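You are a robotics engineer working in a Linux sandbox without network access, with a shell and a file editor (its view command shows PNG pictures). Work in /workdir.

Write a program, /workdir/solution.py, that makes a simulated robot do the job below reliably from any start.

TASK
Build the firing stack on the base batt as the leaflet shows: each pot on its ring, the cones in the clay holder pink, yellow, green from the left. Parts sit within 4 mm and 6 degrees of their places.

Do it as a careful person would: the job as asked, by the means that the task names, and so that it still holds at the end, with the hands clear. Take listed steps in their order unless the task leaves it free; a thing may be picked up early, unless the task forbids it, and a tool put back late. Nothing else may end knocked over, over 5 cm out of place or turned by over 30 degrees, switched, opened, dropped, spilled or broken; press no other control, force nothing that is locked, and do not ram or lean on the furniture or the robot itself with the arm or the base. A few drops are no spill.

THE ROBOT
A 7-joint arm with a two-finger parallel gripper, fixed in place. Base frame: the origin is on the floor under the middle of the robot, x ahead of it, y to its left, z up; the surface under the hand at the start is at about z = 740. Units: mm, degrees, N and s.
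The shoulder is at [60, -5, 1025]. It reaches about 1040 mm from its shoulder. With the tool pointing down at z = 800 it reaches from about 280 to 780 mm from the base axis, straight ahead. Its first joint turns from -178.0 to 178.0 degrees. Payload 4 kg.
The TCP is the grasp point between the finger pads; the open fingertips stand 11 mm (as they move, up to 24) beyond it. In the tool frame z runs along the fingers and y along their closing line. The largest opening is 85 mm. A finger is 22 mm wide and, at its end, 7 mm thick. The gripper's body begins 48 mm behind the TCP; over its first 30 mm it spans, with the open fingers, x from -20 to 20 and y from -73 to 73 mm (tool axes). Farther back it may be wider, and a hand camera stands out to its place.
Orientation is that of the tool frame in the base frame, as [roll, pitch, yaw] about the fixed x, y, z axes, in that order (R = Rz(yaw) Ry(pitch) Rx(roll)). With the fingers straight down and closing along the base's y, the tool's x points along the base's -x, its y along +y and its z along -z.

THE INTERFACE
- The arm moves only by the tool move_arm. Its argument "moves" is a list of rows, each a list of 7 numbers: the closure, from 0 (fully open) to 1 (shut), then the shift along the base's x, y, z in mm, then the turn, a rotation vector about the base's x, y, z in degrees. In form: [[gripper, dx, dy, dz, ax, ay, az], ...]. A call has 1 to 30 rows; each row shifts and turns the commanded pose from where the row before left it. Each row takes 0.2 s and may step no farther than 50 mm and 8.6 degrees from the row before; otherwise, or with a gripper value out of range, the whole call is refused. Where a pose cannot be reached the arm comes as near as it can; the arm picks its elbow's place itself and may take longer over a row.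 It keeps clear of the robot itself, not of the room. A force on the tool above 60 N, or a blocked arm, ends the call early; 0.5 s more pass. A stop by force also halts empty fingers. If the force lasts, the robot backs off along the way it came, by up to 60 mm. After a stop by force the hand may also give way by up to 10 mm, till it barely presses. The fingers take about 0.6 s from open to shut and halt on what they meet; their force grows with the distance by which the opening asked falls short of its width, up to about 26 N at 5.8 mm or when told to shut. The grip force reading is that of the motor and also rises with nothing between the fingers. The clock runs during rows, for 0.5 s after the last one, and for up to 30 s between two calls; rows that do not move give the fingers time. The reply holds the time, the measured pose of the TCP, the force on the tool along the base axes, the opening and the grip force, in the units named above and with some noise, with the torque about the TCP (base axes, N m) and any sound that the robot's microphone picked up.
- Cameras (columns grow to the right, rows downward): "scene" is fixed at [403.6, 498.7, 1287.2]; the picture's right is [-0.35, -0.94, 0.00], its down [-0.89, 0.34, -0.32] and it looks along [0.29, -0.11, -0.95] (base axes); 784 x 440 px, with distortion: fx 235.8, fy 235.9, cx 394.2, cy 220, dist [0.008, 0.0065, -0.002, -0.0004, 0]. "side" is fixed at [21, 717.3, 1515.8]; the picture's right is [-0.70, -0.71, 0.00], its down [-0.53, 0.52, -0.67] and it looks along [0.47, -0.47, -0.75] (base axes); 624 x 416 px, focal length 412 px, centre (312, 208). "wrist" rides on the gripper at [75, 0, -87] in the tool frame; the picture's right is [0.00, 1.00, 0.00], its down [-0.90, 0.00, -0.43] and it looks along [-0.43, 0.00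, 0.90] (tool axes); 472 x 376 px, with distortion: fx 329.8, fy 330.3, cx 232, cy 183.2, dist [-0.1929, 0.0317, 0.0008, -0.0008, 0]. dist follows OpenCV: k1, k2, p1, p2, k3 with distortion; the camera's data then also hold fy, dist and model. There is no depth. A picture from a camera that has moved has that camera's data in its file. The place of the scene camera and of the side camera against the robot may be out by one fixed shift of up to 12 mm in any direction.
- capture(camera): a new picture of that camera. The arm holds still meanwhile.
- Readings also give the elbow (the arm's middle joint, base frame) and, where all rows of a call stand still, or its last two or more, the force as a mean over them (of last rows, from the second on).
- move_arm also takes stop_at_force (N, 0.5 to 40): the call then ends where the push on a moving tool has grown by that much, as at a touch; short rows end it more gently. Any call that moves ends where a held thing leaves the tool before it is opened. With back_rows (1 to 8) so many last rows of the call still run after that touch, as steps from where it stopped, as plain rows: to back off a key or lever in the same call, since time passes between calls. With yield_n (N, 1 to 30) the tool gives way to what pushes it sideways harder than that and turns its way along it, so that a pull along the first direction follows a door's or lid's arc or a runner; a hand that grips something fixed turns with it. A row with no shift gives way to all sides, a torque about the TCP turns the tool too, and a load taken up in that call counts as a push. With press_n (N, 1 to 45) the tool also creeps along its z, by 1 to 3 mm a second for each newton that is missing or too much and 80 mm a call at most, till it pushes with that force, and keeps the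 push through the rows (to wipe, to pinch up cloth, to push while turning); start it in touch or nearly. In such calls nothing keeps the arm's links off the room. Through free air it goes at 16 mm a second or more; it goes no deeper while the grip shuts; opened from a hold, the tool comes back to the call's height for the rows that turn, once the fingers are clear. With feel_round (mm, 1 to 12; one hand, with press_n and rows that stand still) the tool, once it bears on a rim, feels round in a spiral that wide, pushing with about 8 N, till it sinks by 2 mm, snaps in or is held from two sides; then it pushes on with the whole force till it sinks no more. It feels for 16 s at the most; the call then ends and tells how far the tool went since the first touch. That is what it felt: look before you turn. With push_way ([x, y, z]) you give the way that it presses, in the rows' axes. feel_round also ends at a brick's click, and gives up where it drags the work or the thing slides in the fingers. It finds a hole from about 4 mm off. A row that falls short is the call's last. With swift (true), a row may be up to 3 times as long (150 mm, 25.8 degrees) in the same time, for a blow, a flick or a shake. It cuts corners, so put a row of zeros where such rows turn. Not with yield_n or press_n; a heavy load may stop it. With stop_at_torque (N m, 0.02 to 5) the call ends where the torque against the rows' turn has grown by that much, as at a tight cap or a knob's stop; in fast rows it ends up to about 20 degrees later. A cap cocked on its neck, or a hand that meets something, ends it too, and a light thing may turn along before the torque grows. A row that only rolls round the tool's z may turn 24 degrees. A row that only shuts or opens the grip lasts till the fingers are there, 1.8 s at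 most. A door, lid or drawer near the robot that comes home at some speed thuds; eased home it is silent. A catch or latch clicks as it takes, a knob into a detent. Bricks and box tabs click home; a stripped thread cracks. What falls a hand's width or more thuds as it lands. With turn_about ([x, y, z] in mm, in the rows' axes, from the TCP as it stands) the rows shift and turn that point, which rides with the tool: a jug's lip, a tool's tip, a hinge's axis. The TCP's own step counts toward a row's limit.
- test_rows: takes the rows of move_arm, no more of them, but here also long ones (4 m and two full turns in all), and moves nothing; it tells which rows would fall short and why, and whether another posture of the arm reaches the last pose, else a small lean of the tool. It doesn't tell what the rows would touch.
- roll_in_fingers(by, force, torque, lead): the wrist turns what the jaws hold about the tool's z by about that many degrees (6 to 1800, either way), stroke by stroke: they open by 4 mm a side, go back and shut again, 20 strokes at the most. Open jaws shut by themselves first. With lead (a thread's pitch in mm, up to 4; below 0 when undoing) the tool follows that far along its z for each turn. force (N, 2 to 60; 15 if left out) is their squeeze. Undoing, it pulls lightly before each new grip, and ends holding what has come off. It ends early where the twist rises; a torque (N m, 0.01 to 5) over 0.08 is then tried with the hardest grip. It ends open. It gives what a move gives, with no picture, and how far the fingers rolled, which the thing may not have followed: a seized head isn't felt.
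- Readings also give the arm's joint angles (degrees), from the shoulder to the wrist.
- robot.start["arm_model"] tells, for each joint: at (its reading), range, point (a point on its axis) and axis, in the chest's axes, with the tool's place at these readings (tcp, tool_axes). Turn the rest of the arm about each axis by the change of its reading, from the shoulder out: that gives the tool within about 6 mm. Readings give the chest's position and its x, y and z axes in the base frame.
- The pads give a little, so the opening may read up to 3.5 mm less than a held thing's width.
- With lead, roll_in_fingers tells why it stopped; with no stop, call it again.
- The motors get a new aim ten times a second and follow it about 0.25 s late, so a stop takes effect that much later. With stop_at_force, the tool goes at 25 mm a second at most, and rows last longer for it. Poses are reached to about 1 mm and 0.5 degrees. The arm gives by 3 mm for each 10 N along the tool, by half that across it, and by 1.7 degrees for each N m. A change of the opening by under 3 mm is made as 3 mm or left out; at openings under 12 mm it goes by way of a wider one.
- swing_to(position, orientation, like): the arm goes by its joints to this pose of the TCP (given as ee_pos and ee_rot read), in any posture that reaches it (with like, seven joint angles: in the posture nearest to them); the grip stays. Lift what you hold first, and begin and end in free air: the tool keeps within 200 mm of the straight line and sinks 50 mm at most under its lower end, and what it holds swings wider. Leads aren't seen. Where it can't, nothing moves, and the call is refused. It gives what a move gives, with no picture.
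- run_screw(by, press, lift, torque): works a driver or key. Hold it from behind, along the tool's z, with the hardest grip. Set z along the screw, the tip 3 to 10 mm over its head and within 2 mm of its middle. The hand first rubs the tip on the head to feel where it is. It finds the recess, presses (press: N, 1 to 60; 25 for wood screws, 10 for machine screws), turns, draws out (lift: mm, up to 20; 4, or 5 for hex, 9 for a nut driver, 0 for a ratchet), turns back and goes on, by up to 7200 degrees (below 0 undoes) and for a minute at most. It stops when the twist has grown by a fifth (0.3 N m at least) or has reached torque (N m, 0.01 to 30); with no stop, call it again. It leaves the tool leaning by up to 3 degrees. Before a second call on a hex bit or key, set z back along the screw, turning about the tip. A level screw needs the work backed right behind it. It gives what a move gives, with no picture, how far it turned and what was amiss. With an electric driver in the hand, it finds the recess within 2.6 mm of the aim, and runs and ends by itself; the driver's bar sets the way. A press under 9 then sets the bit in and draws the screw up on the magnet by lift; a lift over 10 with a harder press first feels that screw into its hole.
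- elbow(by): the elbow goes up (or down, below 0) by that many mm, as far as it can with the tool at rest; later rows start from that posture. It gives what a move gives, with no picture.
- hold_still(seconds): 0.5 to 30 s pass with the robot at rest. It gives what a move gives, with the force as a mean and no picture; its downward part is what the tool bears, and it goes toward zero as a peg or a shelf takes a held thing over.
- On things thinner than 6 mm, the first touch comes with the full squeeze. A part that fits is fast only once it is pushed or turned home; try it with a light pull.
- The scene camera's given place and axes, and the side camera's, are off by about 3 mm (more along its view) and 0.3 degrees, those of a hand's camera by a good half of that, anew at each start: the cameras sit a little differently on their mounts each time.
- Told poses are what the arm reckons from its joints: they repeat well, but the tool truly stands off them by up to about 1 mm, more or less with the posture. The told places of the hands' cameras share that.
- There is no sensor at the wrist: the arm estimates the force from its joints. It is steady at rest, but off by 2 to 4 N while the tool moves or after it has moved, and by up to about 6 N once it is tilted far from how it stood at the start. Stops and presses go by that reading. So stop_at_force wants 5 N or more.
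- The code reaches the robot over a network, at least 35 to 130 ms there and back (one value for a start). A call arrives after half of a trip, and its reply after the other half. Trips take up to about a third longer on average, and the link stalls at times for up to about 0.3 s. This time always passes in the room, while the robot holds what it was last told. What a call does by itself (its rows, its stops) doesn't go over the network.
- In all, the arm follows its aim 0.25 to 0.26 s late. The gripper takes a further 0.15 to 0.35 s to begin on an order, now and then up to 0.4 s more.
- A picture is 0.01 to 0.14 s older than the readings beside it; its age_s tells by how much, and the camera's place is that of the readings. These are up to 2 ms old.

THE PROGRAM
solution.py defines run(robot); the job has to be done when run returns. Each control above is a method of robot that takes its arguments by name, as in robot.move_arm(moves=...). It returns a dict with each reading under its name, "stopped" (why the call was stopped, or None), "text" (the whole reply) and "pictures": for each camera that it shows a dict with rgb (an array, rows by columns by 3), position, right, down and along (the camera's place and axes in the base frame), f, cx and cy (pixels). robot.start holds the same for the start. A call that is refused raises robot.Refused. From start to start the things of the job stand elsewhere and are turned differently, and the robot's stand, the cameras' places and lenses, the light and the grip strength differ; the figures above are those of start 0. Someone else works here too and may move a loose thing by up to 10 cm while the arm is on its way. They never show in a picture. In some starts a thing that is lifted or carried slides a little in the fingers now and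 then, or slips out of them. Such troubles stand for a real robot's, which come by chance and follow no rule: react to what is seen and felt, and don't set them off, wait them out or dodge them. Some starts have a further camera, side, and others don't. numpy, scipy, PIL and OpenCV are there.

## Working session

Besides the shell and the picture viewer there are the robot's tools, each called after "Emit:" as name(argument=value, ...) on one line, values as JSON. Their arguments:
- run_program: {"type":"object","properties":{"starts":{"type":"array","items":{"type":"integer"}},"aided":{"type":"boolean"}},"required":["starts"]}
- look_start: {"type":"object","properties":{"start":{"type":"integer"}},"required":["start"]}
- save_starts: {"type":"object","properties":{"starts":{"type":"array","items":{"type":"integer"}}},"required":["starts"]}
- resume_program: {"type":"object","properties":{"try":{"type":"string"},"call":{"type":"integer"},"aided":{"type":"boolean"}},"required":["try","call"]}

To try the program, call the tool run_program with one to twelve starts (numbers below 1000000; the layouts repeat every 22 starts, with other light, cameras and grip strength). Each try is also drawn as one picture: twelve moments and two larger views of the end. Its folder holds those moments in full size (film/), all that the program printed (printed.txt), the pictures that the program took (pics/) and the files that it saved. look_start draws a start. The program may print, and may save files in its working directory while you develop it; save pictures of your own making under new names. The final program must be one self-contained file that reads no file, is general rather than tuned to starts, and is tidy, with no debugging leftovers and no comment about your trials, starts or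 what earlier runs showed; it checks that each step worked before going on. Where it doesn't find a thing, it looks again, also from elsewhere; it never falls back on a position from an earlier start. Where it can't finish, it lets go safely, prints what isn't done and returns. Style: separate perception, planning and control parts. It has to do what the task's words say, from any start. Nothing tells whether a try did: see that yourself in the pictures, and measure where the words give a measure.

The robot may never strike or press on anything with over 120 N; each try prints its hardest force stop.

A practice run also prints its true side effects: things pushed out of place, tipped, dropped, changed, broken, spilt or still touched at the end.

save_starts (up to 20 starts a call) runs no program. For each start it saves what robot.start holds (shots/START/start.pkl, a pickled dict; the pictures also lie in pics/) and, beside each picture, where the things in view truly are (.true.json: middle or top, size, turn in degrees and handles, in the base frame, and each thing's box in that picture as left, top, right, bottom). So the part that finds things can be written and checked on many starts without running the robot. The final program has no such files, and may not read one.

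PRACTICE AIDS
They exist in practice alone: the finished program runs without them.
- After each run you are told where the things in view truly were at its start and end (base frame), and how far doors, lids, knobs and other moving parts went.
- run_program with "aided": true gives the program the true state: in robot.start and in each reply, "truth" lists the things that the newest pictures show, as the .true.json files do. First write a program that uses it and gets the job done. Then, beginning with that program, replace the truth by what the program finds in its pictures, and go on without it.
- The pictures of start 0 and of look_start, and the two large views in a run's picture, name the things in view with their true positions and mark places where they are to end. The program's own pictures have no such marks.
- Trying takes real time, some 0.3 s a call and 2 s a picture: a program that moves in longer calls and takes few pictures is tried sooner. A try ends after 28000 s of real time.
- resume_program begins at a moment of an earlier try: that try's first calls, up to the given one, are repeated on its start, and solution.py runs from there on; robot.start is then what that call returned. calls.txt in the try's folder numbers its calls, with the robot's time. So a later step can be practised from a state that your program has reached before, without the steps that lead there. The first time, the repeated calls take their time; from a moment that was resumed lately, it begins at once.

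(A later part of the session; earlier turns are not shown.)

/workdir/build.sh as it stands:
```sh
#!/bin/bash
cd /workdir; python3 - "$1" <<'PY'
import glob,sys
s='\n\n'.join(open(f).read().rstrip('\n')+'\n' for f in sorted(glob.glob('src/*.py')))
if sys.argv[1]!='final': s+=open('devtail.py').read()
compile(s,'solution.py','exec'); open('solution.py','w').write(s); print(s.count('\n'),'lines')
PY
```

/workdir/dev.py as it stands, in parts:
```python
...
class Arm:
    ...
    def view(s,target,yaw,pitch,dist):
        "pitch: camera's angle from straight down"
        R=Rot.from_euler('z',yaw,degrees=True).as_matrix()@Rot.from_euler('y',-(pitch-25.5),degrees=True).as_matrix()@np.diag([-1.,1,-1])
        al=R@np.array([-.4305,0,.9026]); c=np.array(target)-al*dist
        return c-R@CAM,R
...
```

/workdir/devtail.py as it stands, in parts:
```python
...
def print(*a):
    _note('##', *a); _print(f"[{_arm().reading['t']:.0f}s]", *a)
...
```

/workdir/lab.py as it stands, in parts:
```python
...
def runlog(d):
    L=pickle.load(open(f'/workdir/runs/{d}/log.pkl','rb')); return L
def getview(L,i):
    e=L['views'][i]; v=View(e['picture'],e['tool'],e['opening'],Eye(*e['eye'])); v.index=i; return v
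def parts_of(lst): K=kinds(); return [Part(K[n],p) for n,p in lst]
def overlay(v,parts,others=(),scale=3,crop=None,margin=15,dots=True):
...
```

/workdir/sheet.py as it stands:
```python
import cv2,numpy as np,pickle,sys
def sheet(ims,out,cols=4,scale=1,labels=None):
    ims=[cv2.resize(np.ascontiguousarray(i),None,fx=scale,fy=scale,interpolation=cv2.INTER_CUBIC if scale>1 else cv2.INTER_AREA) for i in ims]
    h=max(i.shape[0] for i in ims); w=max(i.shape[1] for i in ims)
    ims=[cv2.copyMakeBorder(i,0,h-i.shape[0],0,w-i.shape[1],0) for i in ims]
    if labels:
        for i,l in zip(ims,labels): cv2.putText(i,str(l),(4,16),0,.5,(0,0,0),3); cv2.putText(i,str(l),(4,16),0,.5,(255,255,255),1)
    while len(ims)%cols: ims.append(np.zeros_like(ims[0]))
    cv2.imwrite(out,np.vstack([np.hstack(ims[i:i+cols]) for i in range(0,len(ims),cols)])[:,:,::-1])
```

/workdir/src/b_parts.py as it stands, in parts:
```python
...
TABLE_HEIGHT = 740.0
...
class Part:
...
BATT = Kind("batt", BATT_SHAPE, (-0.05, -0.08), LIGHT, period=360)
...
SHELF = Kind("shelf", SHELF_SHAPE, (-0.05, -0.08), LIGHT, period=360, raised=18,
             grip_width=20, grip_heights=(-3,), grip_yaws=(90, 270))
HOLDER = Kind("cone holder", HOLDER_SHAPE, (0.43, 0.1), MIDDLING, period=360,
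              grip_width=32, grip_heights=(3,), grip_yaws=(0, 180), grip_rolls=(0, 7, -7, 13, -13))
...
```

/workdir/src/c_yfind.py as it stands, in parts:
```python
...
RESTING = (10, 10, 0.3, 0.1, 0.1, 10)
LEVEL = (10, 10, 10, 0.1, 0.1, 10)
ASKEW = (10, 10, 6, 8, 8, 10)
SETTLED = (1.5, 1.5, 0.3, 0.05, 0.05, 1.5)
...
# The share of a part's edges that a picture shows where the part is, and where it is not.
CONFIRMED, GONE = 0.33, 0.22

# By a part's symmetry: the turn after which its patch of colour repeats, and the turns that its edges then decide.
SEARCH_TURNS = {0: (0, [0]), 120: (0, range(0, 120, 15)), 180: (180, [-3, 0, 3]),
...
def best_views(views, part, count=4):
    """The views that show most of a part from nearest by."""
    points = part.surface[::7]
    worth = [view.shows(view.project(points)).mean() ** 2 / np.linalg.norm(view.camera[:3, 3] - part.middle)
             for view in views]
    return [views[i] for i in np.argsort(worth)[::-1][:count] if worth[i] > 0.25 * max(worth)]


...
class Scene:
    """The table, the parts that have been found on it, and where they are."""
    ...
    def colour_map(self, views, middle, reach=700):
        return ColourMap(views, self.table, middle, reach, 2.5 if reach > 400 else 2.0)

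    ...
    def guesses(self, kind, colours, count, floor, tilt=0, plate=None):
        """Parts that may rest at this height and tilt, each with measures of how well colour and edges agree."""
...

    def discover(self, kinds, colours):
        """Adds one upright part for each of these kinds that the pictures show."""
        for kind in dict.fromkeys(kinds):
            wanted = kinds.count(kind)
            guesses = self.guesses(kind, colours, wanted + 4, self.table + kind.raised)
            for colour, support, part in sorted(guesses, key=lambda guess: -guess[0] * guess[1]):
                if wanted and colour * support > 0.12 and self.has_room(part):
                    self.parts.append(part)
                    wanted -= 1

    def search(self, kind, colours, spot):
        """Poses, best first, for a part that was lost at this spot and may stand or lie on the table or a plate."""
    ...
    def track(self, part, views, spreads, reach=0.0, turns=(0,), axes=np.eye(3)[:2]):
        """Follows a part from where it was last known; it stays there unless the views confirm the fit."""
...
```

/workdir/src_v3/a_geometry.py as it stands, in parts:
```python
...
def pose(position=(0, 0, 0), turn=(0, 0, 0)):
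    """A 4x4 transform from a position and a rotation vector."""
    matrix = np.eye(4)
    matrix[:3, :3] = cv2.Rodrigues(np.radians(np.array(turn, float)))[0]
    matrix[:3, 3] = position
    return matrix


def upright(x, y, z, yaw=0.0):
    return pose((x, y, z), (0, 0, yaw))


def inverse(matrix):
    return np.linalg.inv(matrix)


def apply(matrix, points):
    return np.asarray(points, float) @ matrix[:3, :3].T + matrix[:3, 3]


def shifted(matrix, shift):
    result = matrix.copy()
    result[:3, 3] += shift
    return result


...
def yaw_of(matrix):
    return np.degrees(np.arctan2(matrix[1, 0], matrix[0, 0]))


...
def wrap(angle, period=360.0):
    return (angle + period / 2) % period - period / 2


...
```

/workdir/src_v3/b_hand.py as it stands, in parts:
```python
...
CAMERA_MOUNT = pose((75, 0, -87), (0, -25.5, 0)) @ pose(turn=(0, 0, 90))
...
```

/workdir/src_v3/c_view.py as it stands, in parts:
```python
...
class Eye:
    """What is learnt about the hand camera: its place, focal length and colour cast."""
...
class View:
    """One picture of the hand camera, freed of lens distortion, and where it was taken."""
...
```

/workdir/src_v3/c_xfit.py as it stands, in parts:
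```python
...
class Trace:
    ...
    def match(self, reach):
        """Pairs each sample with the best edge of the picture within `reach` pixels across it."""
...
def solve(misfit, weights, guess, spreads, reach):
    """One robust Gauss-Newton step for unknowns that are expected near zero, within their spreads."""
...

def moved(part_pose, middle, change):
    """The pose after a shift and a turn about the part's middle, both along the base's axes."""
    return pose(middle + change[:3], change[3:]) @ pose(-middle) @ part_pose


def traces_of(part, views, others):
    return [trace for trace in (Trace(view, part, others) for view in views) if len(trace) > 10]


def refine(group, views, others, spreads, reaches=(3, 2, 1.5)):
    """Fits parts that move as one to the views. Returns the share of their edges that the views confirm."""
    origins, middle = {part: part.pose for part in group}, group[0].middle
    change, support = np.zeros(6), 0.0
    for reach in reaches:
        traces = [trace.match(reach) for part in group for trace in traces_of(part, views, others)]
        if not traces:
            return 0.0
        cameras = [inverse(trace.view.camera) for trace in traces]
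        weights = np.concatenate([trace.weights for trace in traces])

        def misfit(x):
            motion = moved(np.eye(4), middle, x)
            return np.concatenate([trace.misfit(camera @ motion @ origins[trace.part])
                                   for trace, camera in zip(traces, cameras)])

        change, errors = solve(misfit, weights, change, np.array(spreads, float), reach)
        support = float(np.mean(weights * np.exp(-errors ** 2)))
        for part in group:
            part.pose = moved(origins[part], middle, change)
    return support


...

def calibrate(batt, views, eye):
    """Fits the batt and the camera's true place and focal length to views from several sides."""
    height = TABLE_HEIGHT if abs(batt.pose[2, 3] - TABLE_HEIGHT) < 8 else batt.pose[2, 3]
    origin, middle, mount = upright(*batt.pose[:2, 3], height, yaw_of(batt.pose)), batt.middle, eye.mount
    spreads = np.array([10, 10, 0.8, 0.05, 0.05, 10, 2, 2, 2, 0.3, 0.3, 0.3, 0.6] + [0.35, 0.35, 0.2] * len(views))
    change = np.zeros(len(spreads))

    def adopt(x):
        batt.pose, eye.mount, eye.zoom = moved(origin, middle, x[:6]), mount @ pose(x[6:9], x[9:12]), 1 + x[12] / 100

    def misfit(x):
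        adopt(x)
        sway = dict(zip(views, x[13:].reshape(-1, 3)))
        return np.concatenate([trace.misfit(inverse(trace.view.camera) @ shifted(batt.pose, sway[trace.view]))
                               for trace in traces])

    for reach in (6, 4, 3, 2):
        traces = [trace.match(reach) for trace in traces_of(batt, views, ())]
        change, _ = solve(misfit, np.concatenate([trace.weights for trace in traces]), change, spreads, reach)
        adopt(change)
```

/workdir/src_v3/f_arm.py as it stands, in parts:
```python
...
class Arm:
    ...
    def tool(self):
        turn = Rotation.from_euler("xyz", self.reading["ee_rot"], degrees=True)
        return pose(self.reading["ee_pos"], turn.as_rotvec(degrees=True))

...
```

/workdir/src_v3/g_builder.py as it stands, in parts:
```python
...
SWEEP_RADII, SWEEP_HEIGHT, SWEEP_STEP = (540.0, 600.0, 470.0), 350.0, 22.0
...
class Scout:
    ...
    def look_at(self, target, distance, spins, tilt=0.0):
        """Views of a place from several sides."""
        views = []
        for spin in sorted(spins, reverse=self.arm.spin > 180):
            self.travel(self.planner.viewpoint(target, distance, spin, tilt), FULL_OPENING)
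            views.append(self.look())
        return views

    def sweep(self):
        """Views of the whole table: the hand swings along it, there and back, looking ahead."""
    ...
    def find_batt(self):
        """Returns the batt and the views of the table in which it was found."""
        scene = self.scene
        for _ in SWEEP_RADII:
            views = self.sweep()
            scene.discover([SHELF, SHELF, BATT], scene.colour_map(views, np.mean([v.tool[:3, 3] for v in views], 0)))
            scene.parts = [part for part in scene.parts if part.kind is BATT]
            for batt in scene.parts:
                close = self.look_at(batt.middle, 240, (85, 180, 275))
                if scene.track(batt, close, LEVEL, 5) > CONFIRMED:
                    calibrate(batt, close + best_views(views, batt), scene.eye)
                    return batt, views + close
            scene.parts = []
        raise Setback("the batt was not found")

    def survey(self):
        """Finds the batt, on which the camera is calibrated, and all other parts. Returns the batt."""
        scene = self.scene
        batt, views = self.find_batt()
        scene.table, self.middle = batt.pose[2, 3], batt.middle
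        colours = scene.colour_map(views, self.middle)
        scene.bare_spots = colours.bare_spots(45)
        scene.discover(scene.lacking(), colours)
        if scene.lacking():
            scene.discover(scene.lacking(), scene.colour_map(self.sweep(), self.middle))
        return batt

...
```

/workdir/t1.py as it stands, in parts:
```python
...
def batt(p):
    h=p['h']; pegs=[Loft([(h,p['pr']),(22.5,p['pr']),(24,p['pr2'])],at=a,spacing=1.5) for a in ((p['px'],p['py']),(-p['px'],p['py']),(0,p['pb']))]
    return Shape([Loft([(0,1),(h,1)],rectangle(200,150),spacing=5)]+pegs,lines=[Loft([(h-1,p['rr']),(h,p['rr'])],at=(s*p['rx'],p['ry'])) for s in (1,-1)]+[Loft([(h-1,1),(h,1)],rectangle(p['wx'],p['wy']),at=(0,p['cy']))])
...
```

View /workdir/v/a.png

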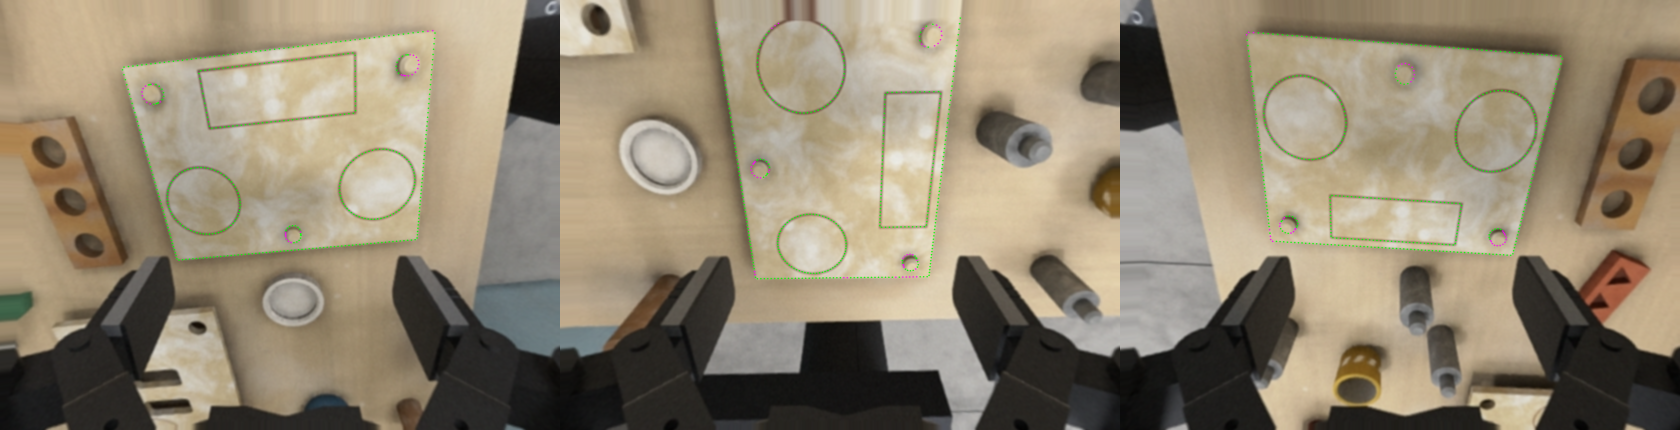

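```bash
cd /workdir; python3 - <<'PY'
def sub(f,a,b,n=1):
    s=open(f).read(); assert s.count(a)>=1,(f,a); open(f,'w').write(s.replace(a,b) if n==0 else s.replace(a,b,n))
f='src/c_xfit.py'
sub(f,'''    """Fits the batt and the camera's true place and focal length to views from several sides."""
    height = TABLE_HEIGHT if abs(batt.pose[2, 3] - TABLE_HEIGHT) < 8 else batt.pose[2, 3]
    origin, middle, mount = upright(*batt.pose[:2, 3], height, yaw_of(batt.pose)), batt.middle, eye.mount
    spreads = np.array([10, 10, 0.8, 0.05, 0.05, 10, 2, 2, 2, 0.3, 0.3, 0.3, 0.6] + [0.35, 0.35, 0.2] * len(views))
    change = np.zeros(len(spreads))

    def adopt(x):
        batt.pose, eye.mount, eye.zoom = moved(origin, middle, x[:6]), mount @ pose(x[6:9], x[9:12]), 1 + x[12] / 100
''','''    """Fits the batt and the camera's true place and focal length to views from several sides. Returns the support."""
    origin, middle = upright(*batt.pose[:2, 3], TABLE_HEIGHT, yaw_of(batt.pose)), batt.middle
    spreads = np.array([10, 10, 0.8, 0.05, 0.05, 10, 2, 2, 3, 0.3, 0.3, 0.3, 0.6] + [0.35, 0.35, 0.2] * len(views))
    change = np.zeros(len(spreads))

    def adopt(x):
        batt.pose = moved(origin, middle, x[:6])
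        eye.mount, eye.zoom = CAMERA_MOUNT @ pose(x[6:9], x[9:12]), 1 + x[12] / 100
''')
sub(f,'''    for reach in (6, 4, 3, 2):
        traces = [trace.match(reach) for trace in traces_of(batt, views, ())]
        change, _ = solve(misfit, np.concatenate([trace.weights for trace in traces]), change, spreads, reach)
        adopt(change)
''','''    adopt(change)
    for reach in REACHES:
        traces = [trace.match(reach) for trace in traces_of(batt, views, ())]
        if not traces:
            return 0.0
        weights = np.concatenate([trace.weights for trace in traces])
        change, errors = solve(misfit, weights, change, spreads, reach)
        adopt(change)
    return support_of(weights, errors)
''')
sub(f,'''        support = float(np.mean(weights * np.exp(-errors ** 2)))
''','''        support = support_of(weights, errors)
''')
sub(f,'''def moved(part_pose''','''def support_of(weights, errors):
    """The share of a model's edges that lie on edges of the pictures."""
    return float(np.mean(weights * np.exp(-errors ** 2)))


def moved(part_pose''')
PY
cat > t32.py <<'PY'
from lab import *
import multiprocessing as mp
def job(a):
    d,seed=a
    global REACHES
    L=runlog(d); idx=[i for i,v in enumerate(L['views']) if v['by']=='look_at'][:3]
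    if d.endswith('2211'): idx=[29,30,31]; sw=range(15,29); true=CAMERA_MOUNT@pose((-.27,2.93,-6.37),(-.08,-.31,.34)); B=upright(471.8,-7.3,740,-.6)
    else: sw=range(idx[0]); true=L['views'][idx[-1]+1]['eye'][0]; B=[p for n,p in L['views'][idx[-1]+1]['parts'] if n=='batt'][0]
    rng=np.random.default_rng(seed); s=rng.normal(size=3); s=s/np.linalg.norm(s)*(7,7,11); r=rng.normal(size=3)*.35
    # fake tool so that the true mount is CAMERA_MOUNT@pose(s,r)
    X=true@inverse(CAMERA_MOUNT@pose(s,r)); eye=Eye(CAMERA_MOUNT,1,L['views'][idx[0]]['eye'][2])
    def gv(i):
        e=L['views'][i]; return View(e['picture'],e['tool']@X,e['opening'],eye)
    C=[gv(i) for i in idx]; W=[gv(i) for i in sw]; S=Scene(); S.eye=eye
    G=sorted(S.guesses(BATT,S.colour_map(W,np.mean([v.tool[:3,3] for v in W],0)),6,740.),key=lambda g:-g[0]*g[1])
    rank=[i for i,g in enumerate(G) if np.linalg.norm(g[2].pose[:2,3]-B[:2,3])<30]
    if not rank: return d,s,None
    g=G[rank[0]][2]; out=[]
    for REACHES in ((6,4,3,2),(12,8,6,4,3,2),(16,12,8,6,4,3,2)):
        sup=[]
        for turn in (0,180):
            eye.mount,eye.zoom=CAMERA_MOUNT,1; b=Part(BATT,g.pose@upright(0,0,0,turn)); t=time.time()
            sup.append((calibrate(b,C+best_views(W,b),eye),np.linalg.norm(b.pose[:3,3]-B[:3,3])))
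        out.append(f"{max(sup)[0]:.2f}/{min(sup)[0]:.2f} e{max(sup)[1]:.1f}")
    return d,s.round(),rank[0],f"g{np.linalg.norm(g.pose[:2,3]-B[:2,3]):.0f} {wrap(yaw_of(g.pose)-yaw_of(B)):.0f}",out,round(time.time()-t,1)
if __name__=='__main__':
    cv2.setNumThreads(1)
    D=[d[5:] for d in sorted(glob.glob('runs/025*'))]
    with mp.Pool(4) as p:
        for r in p.imap(job,[(d,i*100+k) for i,d in enumerate(D) for k in range(2)]): print(*r)
PY
nproc; OMP_NUM_THREADS=1 python3 t32.py
```

```text
2multiprocessing.pool.RemoteTraceback: 
"""
Traceback (most recent call last):
  File "/workdir/t32.py", line 23, in job
    sup.append((calibrate(b,C+best_views(W,b),eye),np.linalg.norm(b.pose[:3,3]-B[:3,3])))
                ~~~~~~~~~^^^^^^^^^^^^^^^^^^^^^^^^^
  File "/workdir/src/c_xfit.py", line 147, in calibrate
    for reach in REACHES:
                 ^^^^^^^
NameError: name 'REACHES' is not defined. Did you mean: 'REACH'?
"""

The above exception was the direct cause of the following exception:

Traceback (most recent call last):
  File "/workdir/t32.py", line 30, in <module>
    for r in p.imap(job,[(d,i*100+k) for i,d in enumerate(D) for k in range(2)]): print(*r)
             ~~~~~~^^^^^^^^^^^^^^^^^^^^^^^^^^^^^^^^^^^^^^^^^^^^^^^^^^^^^^^^^^^^^
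NameError: name 'REACHES' is not defined
```

```bash
cd /workdir; sed -i 's/^    global REACHES/    import lab/; s/for REACHES in/for lab.REACHES in/; s/Pool(4)/Pool(2)/' t32.py; OMP_NUM_THREADS=1 python3 t32.py
```

```text
025_start2200 [ 1. -1. 11.] 0 g3 0 ['0.85/0.31 e0.9', '0.85/0.31 e0.9', '0.85/0.41 e0.9'] 0.3
025_start2200 [3. 6. 4.] 2 g10 -0 ['0.45/0.25 e7.8', '0.85/0.29 e0.1', '0.85/0.37 e0.1'] 0.3
025_start2201 [-6.  1.  6.] 0 g9 0 ['0.51/0.32 e5.0', '0.87/0.42 e0.2', '0.87/0.43 e0.2'] 0.3
025_start2201 [-2. -6.  3.] 0 g9 0 ['0.51/0.29 e6.1', '0.87/0.41 e0.5', '0.87/0.43 e0.5'] 0.3
025_start2202 [ 3. -4. -8.] 1 g4 1 ['0.72/0.32 e0.5', '0.88/0.39 e0.2', '0.88/0.44 e0.2'] 0.3
025_start2202 [ 5. -1. -8.] 2 g9 1 ['0.50/0.30 e5.6', '0.88/0.37 e0.4', '0.88/0.44 e0.4'] 0.3
025_start2203 [-2. -7. -1.] 0 g8 -0 ['0.47/0.26 e6.0', '0.85/0.42 e1.1', '0.85/0.42 e1.1'] 0.3
025_start2203 [ 1. -5. -8.] 0 g2 -0 ['0.85/0.36 e0.5', '0.85/0.42 e0.5', '0.85/0.42 e0.5'] 0.3
025_start2204 [-2. -5.  7.] 0 g7 -0 ['0.51/0.30 e4.2', '0.90/0.43 e0.9', '0.90/0.43 e0.9'] 0.3
025_start2204 [-5.  1.  8.] 0 g9 -0 ['0.45/0.23 e7.6', '0.90/0.29 e0.6', '0.90/0.43 e0.6'] 0.3
025_start2205 [ 4. -5. -3.] 0 g14 -2 ['0.34/0.19 e13.0', '0.53/0.27 e5.1', '0.89/0.44 e0.4'] 0.3
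025_start2205 [-7.  1. -3.] 0 g5 1 ['0.89/0.31 e0.0', '0.89/0.44 e0.0', '0.89/0.44 e0.0'] 0.3
025_start2206 [ -3.  -1. -10.] 0 g8 1 ['0.52/0.29 e5.0', '0.90/0.44 e0.0', '0.90/0.44 e0.0'] 0.3
025_start2206 [ 6. -0.  6.] 0 g5 -0 ['0.70/0.31 e0.9', '0.90/0.44 e0.9', '0.90/0.44 e0.9'] 0.3
025_start2207 [-0. -1. 11.] 0 g1 0 ['0.90/0.46 e1.0', '0.90/0.46 e1.0', '0.90/0.46 e1.0'] 0.3
025_start2207 [ 4. -4.  7.] 0 g6 0 ['0.56/0.36 e3.7', '0.90/0.39 e0.9', '0.90/0.46 e0.9'] 0.3
025_start2208 [7. 1. 3.] 0 g5 0 ['0.88/0.32 e0.1', '0.88/0.43 e0.1', '0.88/0.43 e0.1'] 0.3
025_start2208 [-2. -2. 10.] 0 g4 0 ['0.88/0.32 e0.7', '0.88/0.43 e0.7', '0.88/0.43 e0.7'] 0.3
025_start2209 [-0. -6.  5.] 0 g8 -0 ['0.56/0.33 e5.0', '0.89/0.44 e0.6', '0.89/0.45 e0.6'] 0.3
025_start2209 [-5. -4. -4.] 0 g9 0 ['0.57/0.36 e5.3', '0.89/0.45 e0.1', '0.89/0.45 e0.1'] 0.3
025_start2210 [-1. -2. 10.] 0 g7 -0 ['0.50/0.34 e3.8', '0.88/0.40 e0.6', '0.88/0.44 e0.6'] 0.4
025_start2210 [ 5. -1. -8.] 0 g5 0 ['0.89/0.34 e0.6', '0.89/0.44 e0.6', '0.89/0.44 e0.6'] 0.3
025_start2211 [-2.  4.  8.] 0 g7 0 ['0.50/0.34 e4.2', '0.85/0.36 e0.1', '0.85/0.44 e0.1'] 0.3
025_start2211 [ 1. -5. -7.] 0 g8 0 ['0.44/0.26 e5.3', '0.85/0.44 e0.2', '0.85/0.44 e0.2'] 0.3
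```

```bash
cd /workdir; sed -i 's/for reach in REACHES:/for reach in (20, 16, 12, 8, 6, 4, 3, 2):/' src/c_xfit.py; cat > t33.py <<'PY'
from lab import *
def test(L,idx,sw,B):
    eye=Eye(CAMERA_MOUNT,1,L['views'][idx[0]]['eye'][2])
    def gv(i):
        e=L['views'][i]; return View(e['picture'],e['tool'],e['opening'],eye)
    C=[gv(i) for i in idx]; W=[gv(i) for i in sw]; sup=[]
    for turn in (0,180):
        eye.mount,eye.zoom=CAMERA_MOUNT,1; b=Part(BATT,B@upright(0,0,0,turn)); s=calibrate(b,C+best_views(W,b),eye); D=inverse(CAMERA_MOUNT)@eye.mount
        sup.append(f"{s:.2f} z{b.pose[2,3]:.1f} m{D[2,3]:.1f}")
    return sup
L=runlog('025_start2211')
for idx,sw in (([12,13,14],range(12)),([46,47,48],range(32,46)),([29,30,31],range(15,29))): print(test(L,idx,sw,L['views'][idx[0]]['parts'][0][1]))
seen=set(); out=[]
for d in sorted(glob.glob('runs/01[4-9]*')+glob.glob('runs/02[0-4]*')):
    if d[9:] in seen: continue
    seen.add(d[9:])
    try: L=runlog(d[5:])
    except Exception: continue
    idx=[i for i,v in enumerate(L['views']) if v['by']=='look_at'][:3]
    out.append(d[14:]+':'+test(L,idx,range(idx[0]),L['views'][idx[0]]['parts'][0][1])[0])
print(out)
PY
python3 t33.py
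```

```text
['0.66 z740.2 m2.0', '0.41 z740.2 m2.0']
['0.67 z740.2 m1.5', '0.42 z740.2 m1.5']
['0.85 z739.3 m-6.9', '0.44 z739.3 m-7.4']
['0:0.89 z739.8 m-2.4', '8:0.89 z739.6 m-3.9', '1:0.86 z739.8 m-3.6', '12:0.87 z740.0 m0.7', '13:0.88 z739.9 m-1.9', '14:0.88 z739.9 m-0.6', '15:0.87 z739.9 m-1.4', '16:0.91 z739.8 m-2.8', '17:0.92 z739.7 m-2.1', '18:0.89 z740.0 m0.3', '19:0.91 z740.0 m0.0', '9:0.90 z739.9 m-0.1', '23:0.92 z740.0 m3.0', '37:0.89 z739.9 m-0.2', '50:0.92 z739.9 m-1.1', '27:0.88 z740.0 m1.4', '29:0.89 z739.9 m-1.5', '32:0.87 z739.9 m-1.2', '24:0.88 z739.7 m-4.8', '26:0.86 z739.9 m-0.1', '30:0.89 z740.0 m-0.0']
```

```bash
cd /workdir; python3 - <<'PY'
def sub(f,a,b,n=1):
    s=open(f).read(); assert s.count(a)>=1,(f,a); open(f,'w').write(s.replace(a,b) if n==0 else s.replace(a,b,n))
f='src/c_xfit.py'
s=open(f).read(); i=s.index('def calibrate(')
s=s[:i]+'''def calibrate(plate, views, eye):
    """Fits a plate and the camera's true place and focal length to views from several sides. Returns the support."""
    origin = upright(*plate.pose[:2, 3], TABLE_HEIGHT + plate.kind.raised, yaw_of(plate.pose))
    middle = apply(origin, plate.kind.shape.middle)
    spreads = np.array([10, 10, 0.8, 0.05, 0.05, 10, 2, 2, 3, 0.3, 0.3, 0.3, 0.6] + [0.35, 0.35, 0.2] * len(views))
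    change = np.zeros(len(spreads))

    def adopt(x):
        plate.pose = moved(origin, middle, x[:6])
        eye.mount, eye.zoom = CAMERA_MOUNT @ pose(x[6:9], x[9:12]), 1 + x[12] / 100

    def misfit(x):
        adopt(x)
        sway = dict(zip(views, x[13:].reshape(-1, 3)))
        return np.concatenate([trace.misfit(inverse(trace.view.camera) @ shifted(plate.pose, sway[trace.view]))
                               for trace in traces])

    adopt(change)
    for reach in (20, 16, 12, 8, 6, 4, 3, 2):
        traces = [trace.match(reach) for trace in traces_of(plate, views, ())]
        if not traces:
            return 0.0
        weights = np.concatenate([trace.weights for trace in traces])
        change, errors = solve(misfit, weights, change, spreads, reach)
        adopt(change)
    return support_of(weights, errors)
'''
open(f,'w').write(s)
f='src/c_yfind.py'
sub(f,'''CONFIRMED, GONE = 0.33, 0.22
''','''CONFIRMED, GONE = 0.33, 0.22
CALIBRATED = 0.55
''')
sub(f,'''    def discover(self, kinds, colours):''','''    def plates(self, views):
        """What may be the batt, likeliest first."""
        colours = self.colour_map(views, np.mean([view.tool[:3, 3] for view in views], 0))
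        guesses = sorted(self.guesses(BATT, colours, 6, self.table), key=lambda guess: -guess[0] * guess[1])
        return [part for _, _, part in guesses[:3]]

    def adopt_batt(self, plate, views):
        """Calibrates the camera on a plate. Returns the batt, unless a shelf explains the views better."""
        rivals = [Part(kind, plate.pose @ upright(0, 0, 0, turn)) for kind in (BATT, SHELF) for turn in (0, 180)]
        best = max(rivals, key=lambda rival: calibrate(rival, views, self.eye))
        if calibrate(best, views, self.eye) < CALIBRATED:
            self.eye.mount, self.eye.zoom = CAMERA_MOUNT, 1.0
        elif best.kind is BATT:
            self.parts, self.table = [best], best.pose[2, 3]
            return best
        return None

    def discover(self, kinds, colours):''')
f='src/g_builder.py'
sub(f,'''        scene = self.scene
        for _ in SWEEP_RADII:
            views = self.sweep()
            scene.discover([SHELF, SHELF, BATT], scene.colour_map(views, np.mean([v.tool[:3, 3] for v in views], 0)))
            scene.parts = [part for part in scene.parts if part.kind is BATT]
            for batt in scene.parts:
                close = self.look_at(batt.middle, 240, (85, 180, 275))
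                if scene.track(batt, close, LEVEL, 5) > CONFIRMED:
                    calibrate(batt, close + best_views(views, batt), scene.eye)
                    return batt, views + close
            scene.parts = []
''','''        for _ in SWEEP_RADII:
            views = self.sweep()
            for plate in self.scene.plates(views):
                close = self.look_at(plate.middle, 240, (85, 180, 275))
                batt = self.scene.adopt_batt(plate, close + best_views(views, plate))
                if batt:
                    return batt, views + close
''')
sub(f,"        scene.table, self.middle = batt.pose[2, 3], batt.middle\n","        self.middle = batt.middle\n")
sub('src/c_yfind.py','LEVEL = (10, 10, 10, 0.1, 0.1, 10)\n','')
PY
grep -n "LEVEL" src/*.py; cat > t33.py <<'PY'
from lab import *
def test(L,idx,sw,B=None):
    S=Scene(); S.eye.table_warmth=L['views'][idx[0]]['eye'][2]
    def gv(i):
        e=L['views'][i]; return View(e['picture'],e['tool'],e['opening'],S.eye)
    C=[gv(i) for i in idx]; W=[gv(i) for i in sw]; B=L['views'][idx[0]]['parts'][0][1]
    P=S.plates(W); k=[i for i,p in enumerate(P) if np.linalg.norm(p.pose[:2,3]-B[:2,3])<30][0]
    V=C+best_views(W,P[k])
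    sup=[round(calibrate(Part(kind,P[k].pose@upright(0,0,0,t)),V,S.eye),2) for kind in (BATT,SHELF) for t in (0,180)]
    return k,sup,bool(S.adopt_batt(P[k],V))
L=runlog('025_start2211')
for idx,sw in (([12,13,14],range(12)),([46,47,48],range(32,46)),([29,30,31],range(15,29))): print(test(L,idx,sw))
for d in sorted(glob.glob('runs/025*'))[:-1]+sorted(glob.glob('runs/015*')):
    L=runlog(d[5:]); idx=[i for i,v in enumerate(L['views']) if v['by']=='look_at'][:3]
    print(d[14:],*test(L,idx,range(idx[0])),end='; ')
PY
python3 t33.py
```

```text
(0, [0.66, 0.41, 0.86, 0.54], False)
(0, [0.67, 0.42, 0.87, 0.55], False)
(0, [0.85, 0.44, 0.62, 0.41], True)
2200 0 [0.85, 0.41, 0.64, 0.4] True; 2201 0 [0.87, 0.43, 0.65, 0.42] True; 2202 0 [0.88, 0.44, 0.66, 0.43] True; 2203 0 [0.85, 0.42, 0.65, 0.43] True; 2204 0 [0.9, 0.43, 0.65, 0.41] True; 2205 0 [0.89, 0.44, 0.64, 0.4] True; 2206 0 [0.9, 0.44, 0.66, 0.42] True; 2207 0 [0.9, 0.46, 0.67, 0.45] True; 2208 0 [0.88, 0.43, 0.65, 0.41] True; 2209 0 [0.89, 0.45, 0.64, 0.41] True; 2210 0 [0.89, 0.44, 0.65, 0.42] True; 1 0 [0.86, 0.43, 0.63, 0.4] True; 12 0 [0.87, 0.43, 0.66, 0.43] True; 13 0 [0.88, 0.45, 0.67, 0.43] True; 14 0 [0.88, 0.42, 0.65, 0.41] True; 15 0 [0.87, 0.43, 0.67, 0.45] True; 16 0 [0.91, 0.49, 0.67, 0.45] True; 17 0 [0.92, 0.44, 0.67, 0.42] True; 18 0 [0.89, 0.44, 0.66, 0.43] True; 19 0 [0.91, 0.43, 0.66, 0.41] True; 9 0 [0.9, 0.47, 0.65, 0.43] True; 
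```

```bash
cd /workdir; ./build.sh; grep -n "holder" runs/025_start2204/notes.txt | head -24 | cut -c1-170; echo; grep -n "yellow" runs/025_start2200/notes.txt | cut -c1-170 | tail -14
```

```text
1849 lines
3:  68.5 v15    track approach cone holder ok s0.84 d (-0.3 -0.5 0.2) (-0.0 0.0 0.0)
4:  72.5 v16    track take cone holder ok s0.80 d (-0.0 -0.4 0.3) (-0.0 0.0 0.0)
5:  73.8 v17    track take cone holder ok s0.78 d (0.1 -0.1 0.0) (-0.4 -0.0 -0.1)
6:  75.5 v17  take cone holder w 32.0 cost 2.8 lean 0 polar (27 667 796 235) q (22 64 -12 48 12 70 50) 
7:  79.2 v18    track sight cone holder ok s0.81 d (-0.0 0.0 -0.0) (0.2 0.0 -0.0)
9:  80.9 v19    track sight cone holder ok s0.80 d (0.1 -0.0 -0.1) (0.1 -0.4 0.0)
12:  83.3 v20    track sight cone holder ok s0.81 d (-0.0 -0.0 0.0) (-0.1 -0.1 0.1)
16:  86.4 v21    track build cone holder ok s0.91 d (0.5 -1.6 0.5) (0.5 0.5 -0.1)
17:  86.4 v21  build holder (1.6 0.1 1.0)(0.2 0.0 0.0) 
24: 102.2 v25    track locate cone holder ok s0.88 d (0.1 -0.1 -0.0) (0.0 0.0 -0.1)
27: 104.1 v26    track locate cone holder ok s0.84 d (0.0 -0.0 -0.2) (0.0 0.0 0.1)
31: 107.6 v27    track locate cone holder ok s0.78 d (0.1 -0.0 -0.2) (0.0 0.0 -0.0)
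34: 110.6 v28    track locate cone holder ok s0.85 d (0.1 -0.1 -0.0) (0.0 0.0 -0.0)
43: 125.3 v32    track locate cone holder ok s0.83 d (0.0 -0.0 -0.1) (0.0 0.0 0.1)
46: 127.3 v33    track locate cone holder ok s0.77 d (-0.0 -0.0 -0.1) (0.0 0.0 0.0)
50: 130.8 v34    track locate cone holder ok s0.71 d (0.5 -0.2 -0.1) (-0.0 0.0 -0.0)
53: 134.0 v35    track locate cone holder ok s0.80 d (0.1 -0.0 -0.0) (-0.0 -0.0 -0.0)
62: 147.7 v39    track locate cone holder ok s0.74 d (0.0 0.1 -0.0) (-0.0 0.0 -0.0)
65: 149.7 v40    track locate cone holder ok s0.74 d (0.0 -0.1 -0.0) (-0.0 0.0 0.1)
69: 153.2 v41    track locate cone holder ok s0.65 d (0.0 -0.1 -0.0) (-0.0 0.0 -0.1)
72: 156.4 v42    track locate cone holder ok s0.77 d (0.0 -0.1 -0.0) (0.0 0.0 -0.1)
184: 308.0 v86  is_amiss False holder (2.9 0.2 0.3)(0.2 0.0 -0.2) 

41: 126.1 v34    track sight yellow cone ok s0.41 d (0.2 0.2 -0.0) (0.2 -0.2 -0.2)
42: 126.1 v34    track sight yellow cone ok s0.41 d (-0.0 -0.0 -0.0) (-0.0 0.0 -0.2)
45: 128.0 v35    track sight yellow cone ok s0.58 d (-0.0 0.1 -0.0) (0.1 0.0 -0.4)
49: 131.4 v36    track sight yellow cone ok s0.44 d (0.0 -0.1 0.0) (-0.1 -0.0 -0.4)
50: 131.4 v36    track sight yellow cone ok s0.43 d (-0.3 -0.2 0.0) (-0.2 0.4 -0.0)
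56: 134.7 v37    track build yellow cone ok s0.36 d (-1.7 -1.1 -0.5) (-0.7 0.9 0.3)
57: 134.7 v37  build yellow cone (-1.4 0.4 -1.0)(0.2 1.1 -0.0) 
184: 300.2 v88    track is_amiss yellow cone ok s0.65 d (-0.3 -0.0 1.8) (-0.4 -0.6 -8.1)
185: 300.2 v88  is_amiss True yellow cone (-0.8 -1.7 1.1)(-0.4 1.1 -8.4) 
186: 300.2 v88  ## yellow cone: out of place
192: 305.0 v89    track approach yellow cone ok s0.53 d (-0.2 0.3 0.0) (0.0 0.0 5.9)
193: 305.0 v89  build yellow cone (-0.6 -1.3 1.1)(-0.1 1.1 -2.5) 
208: 314.0 v91    track is_amiss yellow cone ok s0.68 d (0.0 -0.1 0.0) (0.1 -0.5 -3.8)
209: 314.0 v91  is_amiss False yellow cone (-0.1 -1.5 1.1)(-0.4 0.8 -7.0) 
```

Emit:
save_starts(starts=[3300,3301,3302,3303,3304,3305,3306,3307,3308,3309,3310,3311,3312,3313,3314,3315,3316,3317,3318,3319])

```text
shots/3300: start.pkl, pics/000_scene.true.json, pics/000_wrist.true.json, pics/000_side.true.json
shots/3301: start.pkl, pics/000_scene.true.json, pics/000_wrist.true.json, pics/000_side.true.json
shots/3302: start.pkl, pics/000_scene.true.json, pics/000_wrist.true.json, pics/000_side.true.json
shots/3303: start.pkl, pics/000_scene.true.json, pics/000_wrist.true.json, pics/000_side.true.json
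shots/3304: start.pkl, pics/000_scene.true.json, pics/000_wrist.true.json, pics/000_side.true.json
shots/3305: start.pkl, pics/000_scene.true.json, pics/000_wrist.true.json, pics/000_side.true.json
shots/3306: start.pkl, pics/000_scene.true.json, pics/000_wrist.true.json, pics/000_side.true.json
shots/3307: start.pkl, pics/000_scene.true.json, pics/000_wrist.true.json, pics/000_side.true.json
shots/3308: start.pkl, pics/000_scene.true.json, pics/000_wrist.true.json, pics/000_side.true.json
shots/3309: start.pkl, pics/000_scene.true.json, pics/000_wrist.true.json, pics/000_side.true.json
shots/3310: start.pkl, pics/000_scene.true.json, pics/000_wrist.true.json, pics/000_side.true.json
shots/3311: start.pkl, pics/000_scene.true.json, pics/000_wrist.true.json, pics/000_side.true.json
shots/3312: start.pkl, pics/000_scene.true.json, pics/000_wrist.true.json, pics/000_side.true.json
shots/3313: start.pkl, pics/000_scene.true.json, pics/000_wrist.true.json, pics/000_side.true.json
shots/3314: start.pkl, pics/000_scene.true.json, pics/000_wrist.true.json, pics/000_side.true.json
shots/3315: start.pkl, pics/000_scene.true.json, pics/000_wrist.true.json, pics/000_side.true.json
shots/3316: start.pkl, pics/000_scene.true.json, pics/000_wrist.true.json, pics/000_side.true.json
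shots/3317: start.pkl, pics/000_scene.true.json, pics/000_wrist.true.json, pics/000_side.true.json
shots/3318: start.pkl, pics/000_scene.true.json, pics/000_wrist.true.json, pics/000_side.true.json
shots/3319: start.pkl, pics/000_scene.true.json, pics/000_wrist.true.json, pics/000_side.true.json
```

```bash
cd /workdir; sed -n 7,17p runs/025_start2204/notes.txt | cut -c1-200; cat > t34.py <<'PY'
from lab import *
L=runlog('025_start2204')
for m in L['moves']:
    r=m['reading']
    if 76<r['t']<90: print(round(r['t'],1),m['n'],m['target'][:3,3],m['tool'][:3,3],r['ft_force'],r['width'],r['stopped'])
# release shifts over all runs, in tool frame
from collections import defaultdict
A=defaultdict(list)
for d in sorted(glob.glob('runs/025*'))[:-1]+sorted(glob.glob('runs/015*')):
    M=runlog(d[5:])
    for t in M['tracks']:
        if t['by']=='build':
            T=M['views'][t['view']]['tool']; A[t['kind']].append(T[:3,:3].T@(t['after'][:3,3]-t['before'][:3,3]))
for k,v in A.items(): v=np.array(v); print(k,len(v),v.mean(0),v.std(0),np.abs(v).max(0))
PY
python3 t34.py
```

```text
  79.2 v18    track sight cone holder ok s0.81 d (-0.0 0.0 -0.0) (0.2 0.0 -0.0)
  79.2 v18    stack ok s0.81 d (0.7 0.4 0.4) (-0.0 0.0 0.1)
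  80.9 v19    track sight cone holder ok s0.80 d (0.1 -0.0 -0.1) (0.1 -0.4 0.0)
  80.9 v19    stack ok s0.67 d (-0.1 0.0 -0.1) (-0.0 -0.0 0.1)
  83.3 v19    move STOP stopped in row 8: the force on the tool changed  left (-0.2 -0.4 -6.5) F (-0.3 -0.8 0.3) w 32.0 
  83.3 v20    track sight cone holder ok s0.81 d (-0.0 -0.0 0.0) (-0.1 -0.1 0.1)
  83.3 v20    stack ok s0.59 d (0.0 -0.3 0.1) (0.0 -0.0 -0.0)
  83.3 v20  seat True 
  86.4 v21    stack ok s0.86 d (-0.2 0.0 -0.1) (0.0 0.0 -0.0)
  86.4 v21    track build cone holder ok s0.91 d (0.5 -1.6 0.5) (0.5 0.5 -0.1)
  86.4 v21  build holder (1.6 0.1 1.0)(0.2 0.0 0.0) 
79.2 15 [423.98 240.93 811.19] [423.8 241.3 811.3] [0.3, -0.6, 0.1] 32.0 None
80.9 5 [424.76 241.35 787.6 ] [425.2 241.4 787.3] [-0.4, -1.8, -0.5] 32.0 None
83.3 10 [424.81 241.4  777.62] [425.  241.8 784.1] [-0.3, -0.8, 0.3] 32.0 stopped in row 8: the force on the tool changed by as much as was asked; the commanded pose now lies on the row's line, as far along as the tool got
84.6 1 [425.  241.8 784.1] [425.1 241.7 783.5] [-0.2, -1.2, -0.7] 41.2 None
86.4 6 [425.25 242.24 848.92] [425.1 241.6 849.3] [0.6, -0.6, -0.1] 41.2 None
cone holder 11 [ 0.01 -0.11  0.15] [0.54 0.23 0.31] [1.47 0.75 0.71]
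pink cone 11 [-0.57  0.01  0.01] [0.54 0.41 0.11] [1.73 0.73 0.27]
yellow cone 11 [-0.43 -0.12  0.05] [0.82 0.37 0.28] [2.04 1.11 0.57]
green cone 11 [ 0.42  0.05 -0.1 ] [0.73 0.12 0.29] [1.33 0.29 0.8 ]
jar 11 [ 0.23 -0.16  0.13] [0.29 0.28 0.24] [0.71 0.56 0.49]
vase 11 [ 0.19 -0.01  0.08] [0.16 0.17 0.18] [0.46 0.42 0.32]
lid 11 [ 0.28 -0.25  0.01] [0.31 0.4  0.17] [0.61 1.01 0.33]
tall prop 33 [ 0.25  0.02 -0.31] [0.19 0.18 0.22] [0.69 0.56 0.76]
shelf 22 [ 0.25  0.01 -0.26] [0.23 0.24 0.19] [0.62 0.58 0.58]
dish 11 [-0.15  0.11 -0.02] [0.4  0.27 0.22] [0.88 0.57 0.42]
cup 11 [-0.04 -0.08  0.09] [0.45 0.18 0.28] [0.9  0.42 0.74]
bowl 11 [-0.14  0.08 -0.04] [0.34 0.35 0.26] [0.87 0.81 0.4 ]
short prop 33 [ 0.34 -0.03 -0.47] [0.2  0.18 0.33] [0.74 0.46 1.16]
```

```bash
cd /workdir; cat > t34.py <<'PY'
from lab import *
L=runlog('025_start2204'); ims=[]
for i in (17,20,21):
    t=[t for t in L['tracks'] if t['view']==i and t['kind']=='cone holder'][-1]
    v=getview(L,i); P=parts_of(L['views'][i]['parts']); h=Part(HOLDER,t['after'])
    print(i,t['after'][:3,3],[ (x['centre'],x['yaw']) for x in L['views'][i]['truth'] if x['name'] in('cone holder','base batt')], P[0].pose[:3,3])
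    im=overlay(v,[h],[h],3,margin=25); ims.append(cv2.resize(im,None,fx=700/im.shape[0],fy=700/im.shape[0],interpolation=cv2.INTER_AREA))
cv2.imwrite('v/a.png',np.hstack(ims)[...,::-1])
PY
python3 t34.py
```

```text
17 [656.14 298.66 740.7 ] [([459.0, 276.0, 752.0], -45.0), ([656.0, 300.0, 747.0], -98.0)] [458.67 275.73 739.81]
20 [424.95 241.61 756.62] [([459.0, 276.0, 752.0], -45.0), ([424.0, 242.0, 763.0], -45.0)] [459.3  276.17 740.11]
21 [425.47 240.04 757.16] [([459.0, 276.0, 752.0], -45.0), ([425.0, 240.0, 763.0], -45.0)] [459.31 275.83 740.18]
```

View /workdir/v/a.png

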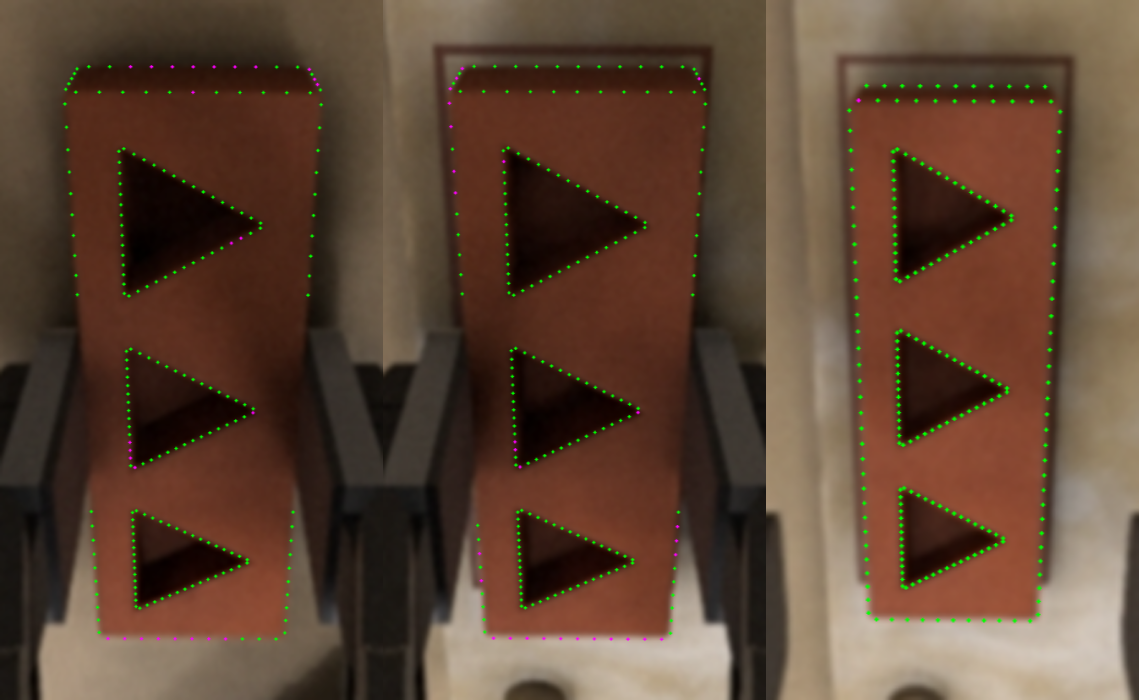

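```bash
cd /workdir; cat runs/025*/notes.txt runs/02[0-4]*/notes.txt | python3 -c "
import sys,re,collections,numpy as np
A=collections.defaultdict(list)
for l in sys.stdin:
    m=re.search(r' (build|is_amiss \w+) ([a-z ]+) \((\S+) (\S+) (\S+)\)\((\S+) (\S+) (\S+)\)',l)
    if m and 'track' not in l:
        n=m[2].split(); n=' '.join(n[1:]) if n[0] in('left','right','back','pink','yellow','green') else m[2]
        A[m[1][:5],n].append(np.hypot(float(m[3]),float(m[4])))
for k in sorted(A): print(k,len(A[k]),np.percentile(A[k],[50,90,97,100]).round(1))
"
```

```text
('build', 'bowl') 16 [0.5 0.7 1.  1.1]
('build', 'cone') 66 [0.9 1.8 2.1 2.4]
('build', 'cup') 17 [0.5 0.9 1.  1. ]
('build', 'dish') 17 [0.5 0.8 0.9 1. ]
('build', 'holder') 22 [0.6 0.9 1.3 1.6]
('build', 'jar') 20 [0.5 1.4 1.5 1.5]
('build', 'lid') 18 [0.4 0.8 0.9 0.9]
('build', 'lower shelf') 17 [0.5 1.2 1.4 1.4]
('build', 'short prop') 48 [0.4 0.7 0.9 1. ]
('build', 'tall prop') 51 [0.5 0.9 1.  1.3]
('build', 'top shelf') 16 [0.7 1.2 1.3 1.4]
('build', 'vase') 18 [0.5 0.9 0.9 0.9]
('is_am', 'bowl') 19 [0.8 1.1 1.1 1.1]
('is_am', 'cone') 207 [0.7 1.2 1.6 2.1]
('is_am', 'cup') 29 [0.5 1.  1.2 1.3]
('is_am', 'dish') 32 [0.4 1.2 1.2 1.4]
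('is_am', 'holder') 75 [0.7 1.7 2.  2.9]
('is_am', 'jar') 53 [1.  1.3 1.7 1.9]
('is_am', 'lid') 31 [0.6 0.9 1.1 1.1]
('is_am', 'lower shelf') 18 [0.5 0.9 1.  1. ]
('is_am', 'short prop') 48 [0.6 1.  1.2 1.5]
('is_am', 'tall prop') 59 [0.7 1.1 1.2 1.4]
('is_am', 'top shelf') 16 [0.9 1.2 1.2 1.3]
('is_am', 'vase') 32 [0.7 1.1 1.1 1.2]
```

Emit:
save_starts(starts=[4400,4401,4402,4403,4404,4405,4406,4407,4408,4409,4410,4411,4412,4413,4414,4415,4416,4417,4418,4419])

```text
shots/4400: start.pkl, pics/000_scene.true.json, pics/000_wrist.true.json, pics/000_side.true.json
shots/4401: start.pkl, pics/000_scene.true.json, pics/000_wrist.true.json, pics/000_side.true.json
shots/4402: start.pkl, pics/000_scene.true.json, pics/000_wrist.true.json, pics/000_side.true.json
shots/4403: start.pkl, pics/000_scene.true.json, pics/000_wrist.true.json, pics/000_side.true.json
shots/4404: start.pkl, pics/000_scene.true.json, pics/000_wrist.true.json, pics/000_side.true.json
shots/4405: start.pkl, pics/000_scene.true.json, pics/000_wrist.true.json, pics/000_side.true.json
shots/4406: start.pkl, pics/000_scene.true.json, pics/000_wrist.true.json, pics/000_side.true.json
shots/4407: start.pkl, pics/000_scene.true.json, pics/000_wrist.true.json, pics/000_side.true.json
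shots/4408: start.pkl, pics/000_scene.true.json, pics/000_wrist.true.json, pics/000_side.true.json
shots/4409: start.pkl, pics/000_scene.true.json, pics/000_wrist.true.json, pics/000_side.true.json
shots/4410: start.pkl, pics/000_scene.true.json, pics/000_wrist.true.json, pics/000_side.true.json
shots/4411: start.pkl, pics/000_scene.true.json, pics/000_wrist.true.json, pics/000_side.true.json
shots/4412: start.pkl, pics/000_scene.true.json, pics/000_wrist.true.json, pics/000_side.true.json
shots/4413: start.pkl, pics/000_scene.true.json, pics/000_wrist.true.json, pics/000_side.true.json
shots/4414: start.pkl, pics/000_scene.true.json, pics/000_wrist.true.json, pics/000_side.true.json
shots/4415: start.pkl, pics/000_scene.true.json, pics/000_wrist.true.json, pics/000_side.true.json
shots/4416: start.pkl, pics/000_scene.true.json, pics/000_wrist.true.json, pics/000_side.true.json
shots/4417: start.pkl, pics/000_scene.true.json, pics/000_wrist.true.json, pics/000_side.true.json
shots/4418: start.pkl, pics/000_scene.true.json, pics/000_wrist.true.json, pics/000_side.true.json
shots/4419: start.pkl, pics/000_scene.true.json, pics/000_wrist.true.json, pics/000_side.true.json
```

Emit:
save_starts(starts=[55000,55001,55002,55003,55004,55005,55006,55007,55008,55009,55010,55011,55012,55013,55014,55015,55016,55017,55018,55019])

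```text
shots/55000: start.pkl, pics/000_scene.true.json, pics/000_wrist.true.json, pics/000_side.true.json
shots/55001: start.pkl, pics/000_scene.true.json, pics/000_wrist.true.json, pics/000_side.true.json
shots/55002: start.pkl, pics/000_scene.true.json, pics/000_wrist.true.json, pics/000_side.true.json
shots/55003: start.pkl, pics/000_scene.true.json, pics/000_wrist.true.json, pics/000_side.true.json
shots/55004: start.pkl, pics/000_scene.true.json, pics/000_wrist.true.json, pics/000_side.true.json
shots/55005: start.pkl, pics/000_scene.true.json, pics/000_wrist.true.json, pics/000_side.true.json
shots/55006: start.pkl, pics/000_scene.true.json, pics/000_wrist.true.json, pics/000_side.true.json
shots/55007: start.pkl, pics/000_scene.true.json, pics/000_wrist.true.json, pics/000_side.true.json
shots/55008: start.pkl, pics/000_scene.true.json, pics/000_wrist.true.json, pics/000_side.true.json
shots/55009: start.pkl, pics/000_scene.true.json, pics/000_wrist.true.json, pics/000_side.true.json
shots/55010: start.pkl, pics/000_scene.true.json, pics/000_wrist.true.json, pics/000_side.true.json
shots/55011: start.pkl, pics/000_scene.true.json, pics/000_wrist.true.json, pics/000_side.true.json
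shots/55012: start.pkl, pics/000_scene.true.json, pics/000_wrist.true.json, pics/000_side.true.json
shots/55013: start.pkl, pics/000_scene.true.json, pics/000_wrist.true.json, pics/000_side.true.json
shots/55014: start.pkl, pics/000_scene.true.json, pics/000_wrist.true.json, pics/000_side.true.json
shots/55015: start.pkl, pics/000_scene.true.json, pics/000_wrist.true.json, pics/000_side.true.json
shots/55016: start.pkl, pics/000_scene.true.json, pics/000_wrist.true.json, pics/000_side.true.json
shots/55017: start.pkl, pics/000_scene.true.json, pics/000_wrist.true.json, pics/000_side.true.json
shots/55018: start.pkl, pics/000_scene.true.json, pics/000_wrist.true.json, pics/000_side.true.json
shots/55019: start.pkl, pics/000_scene.true.json, pics/000_wrist.true.json, pics/000_side.true.json
```

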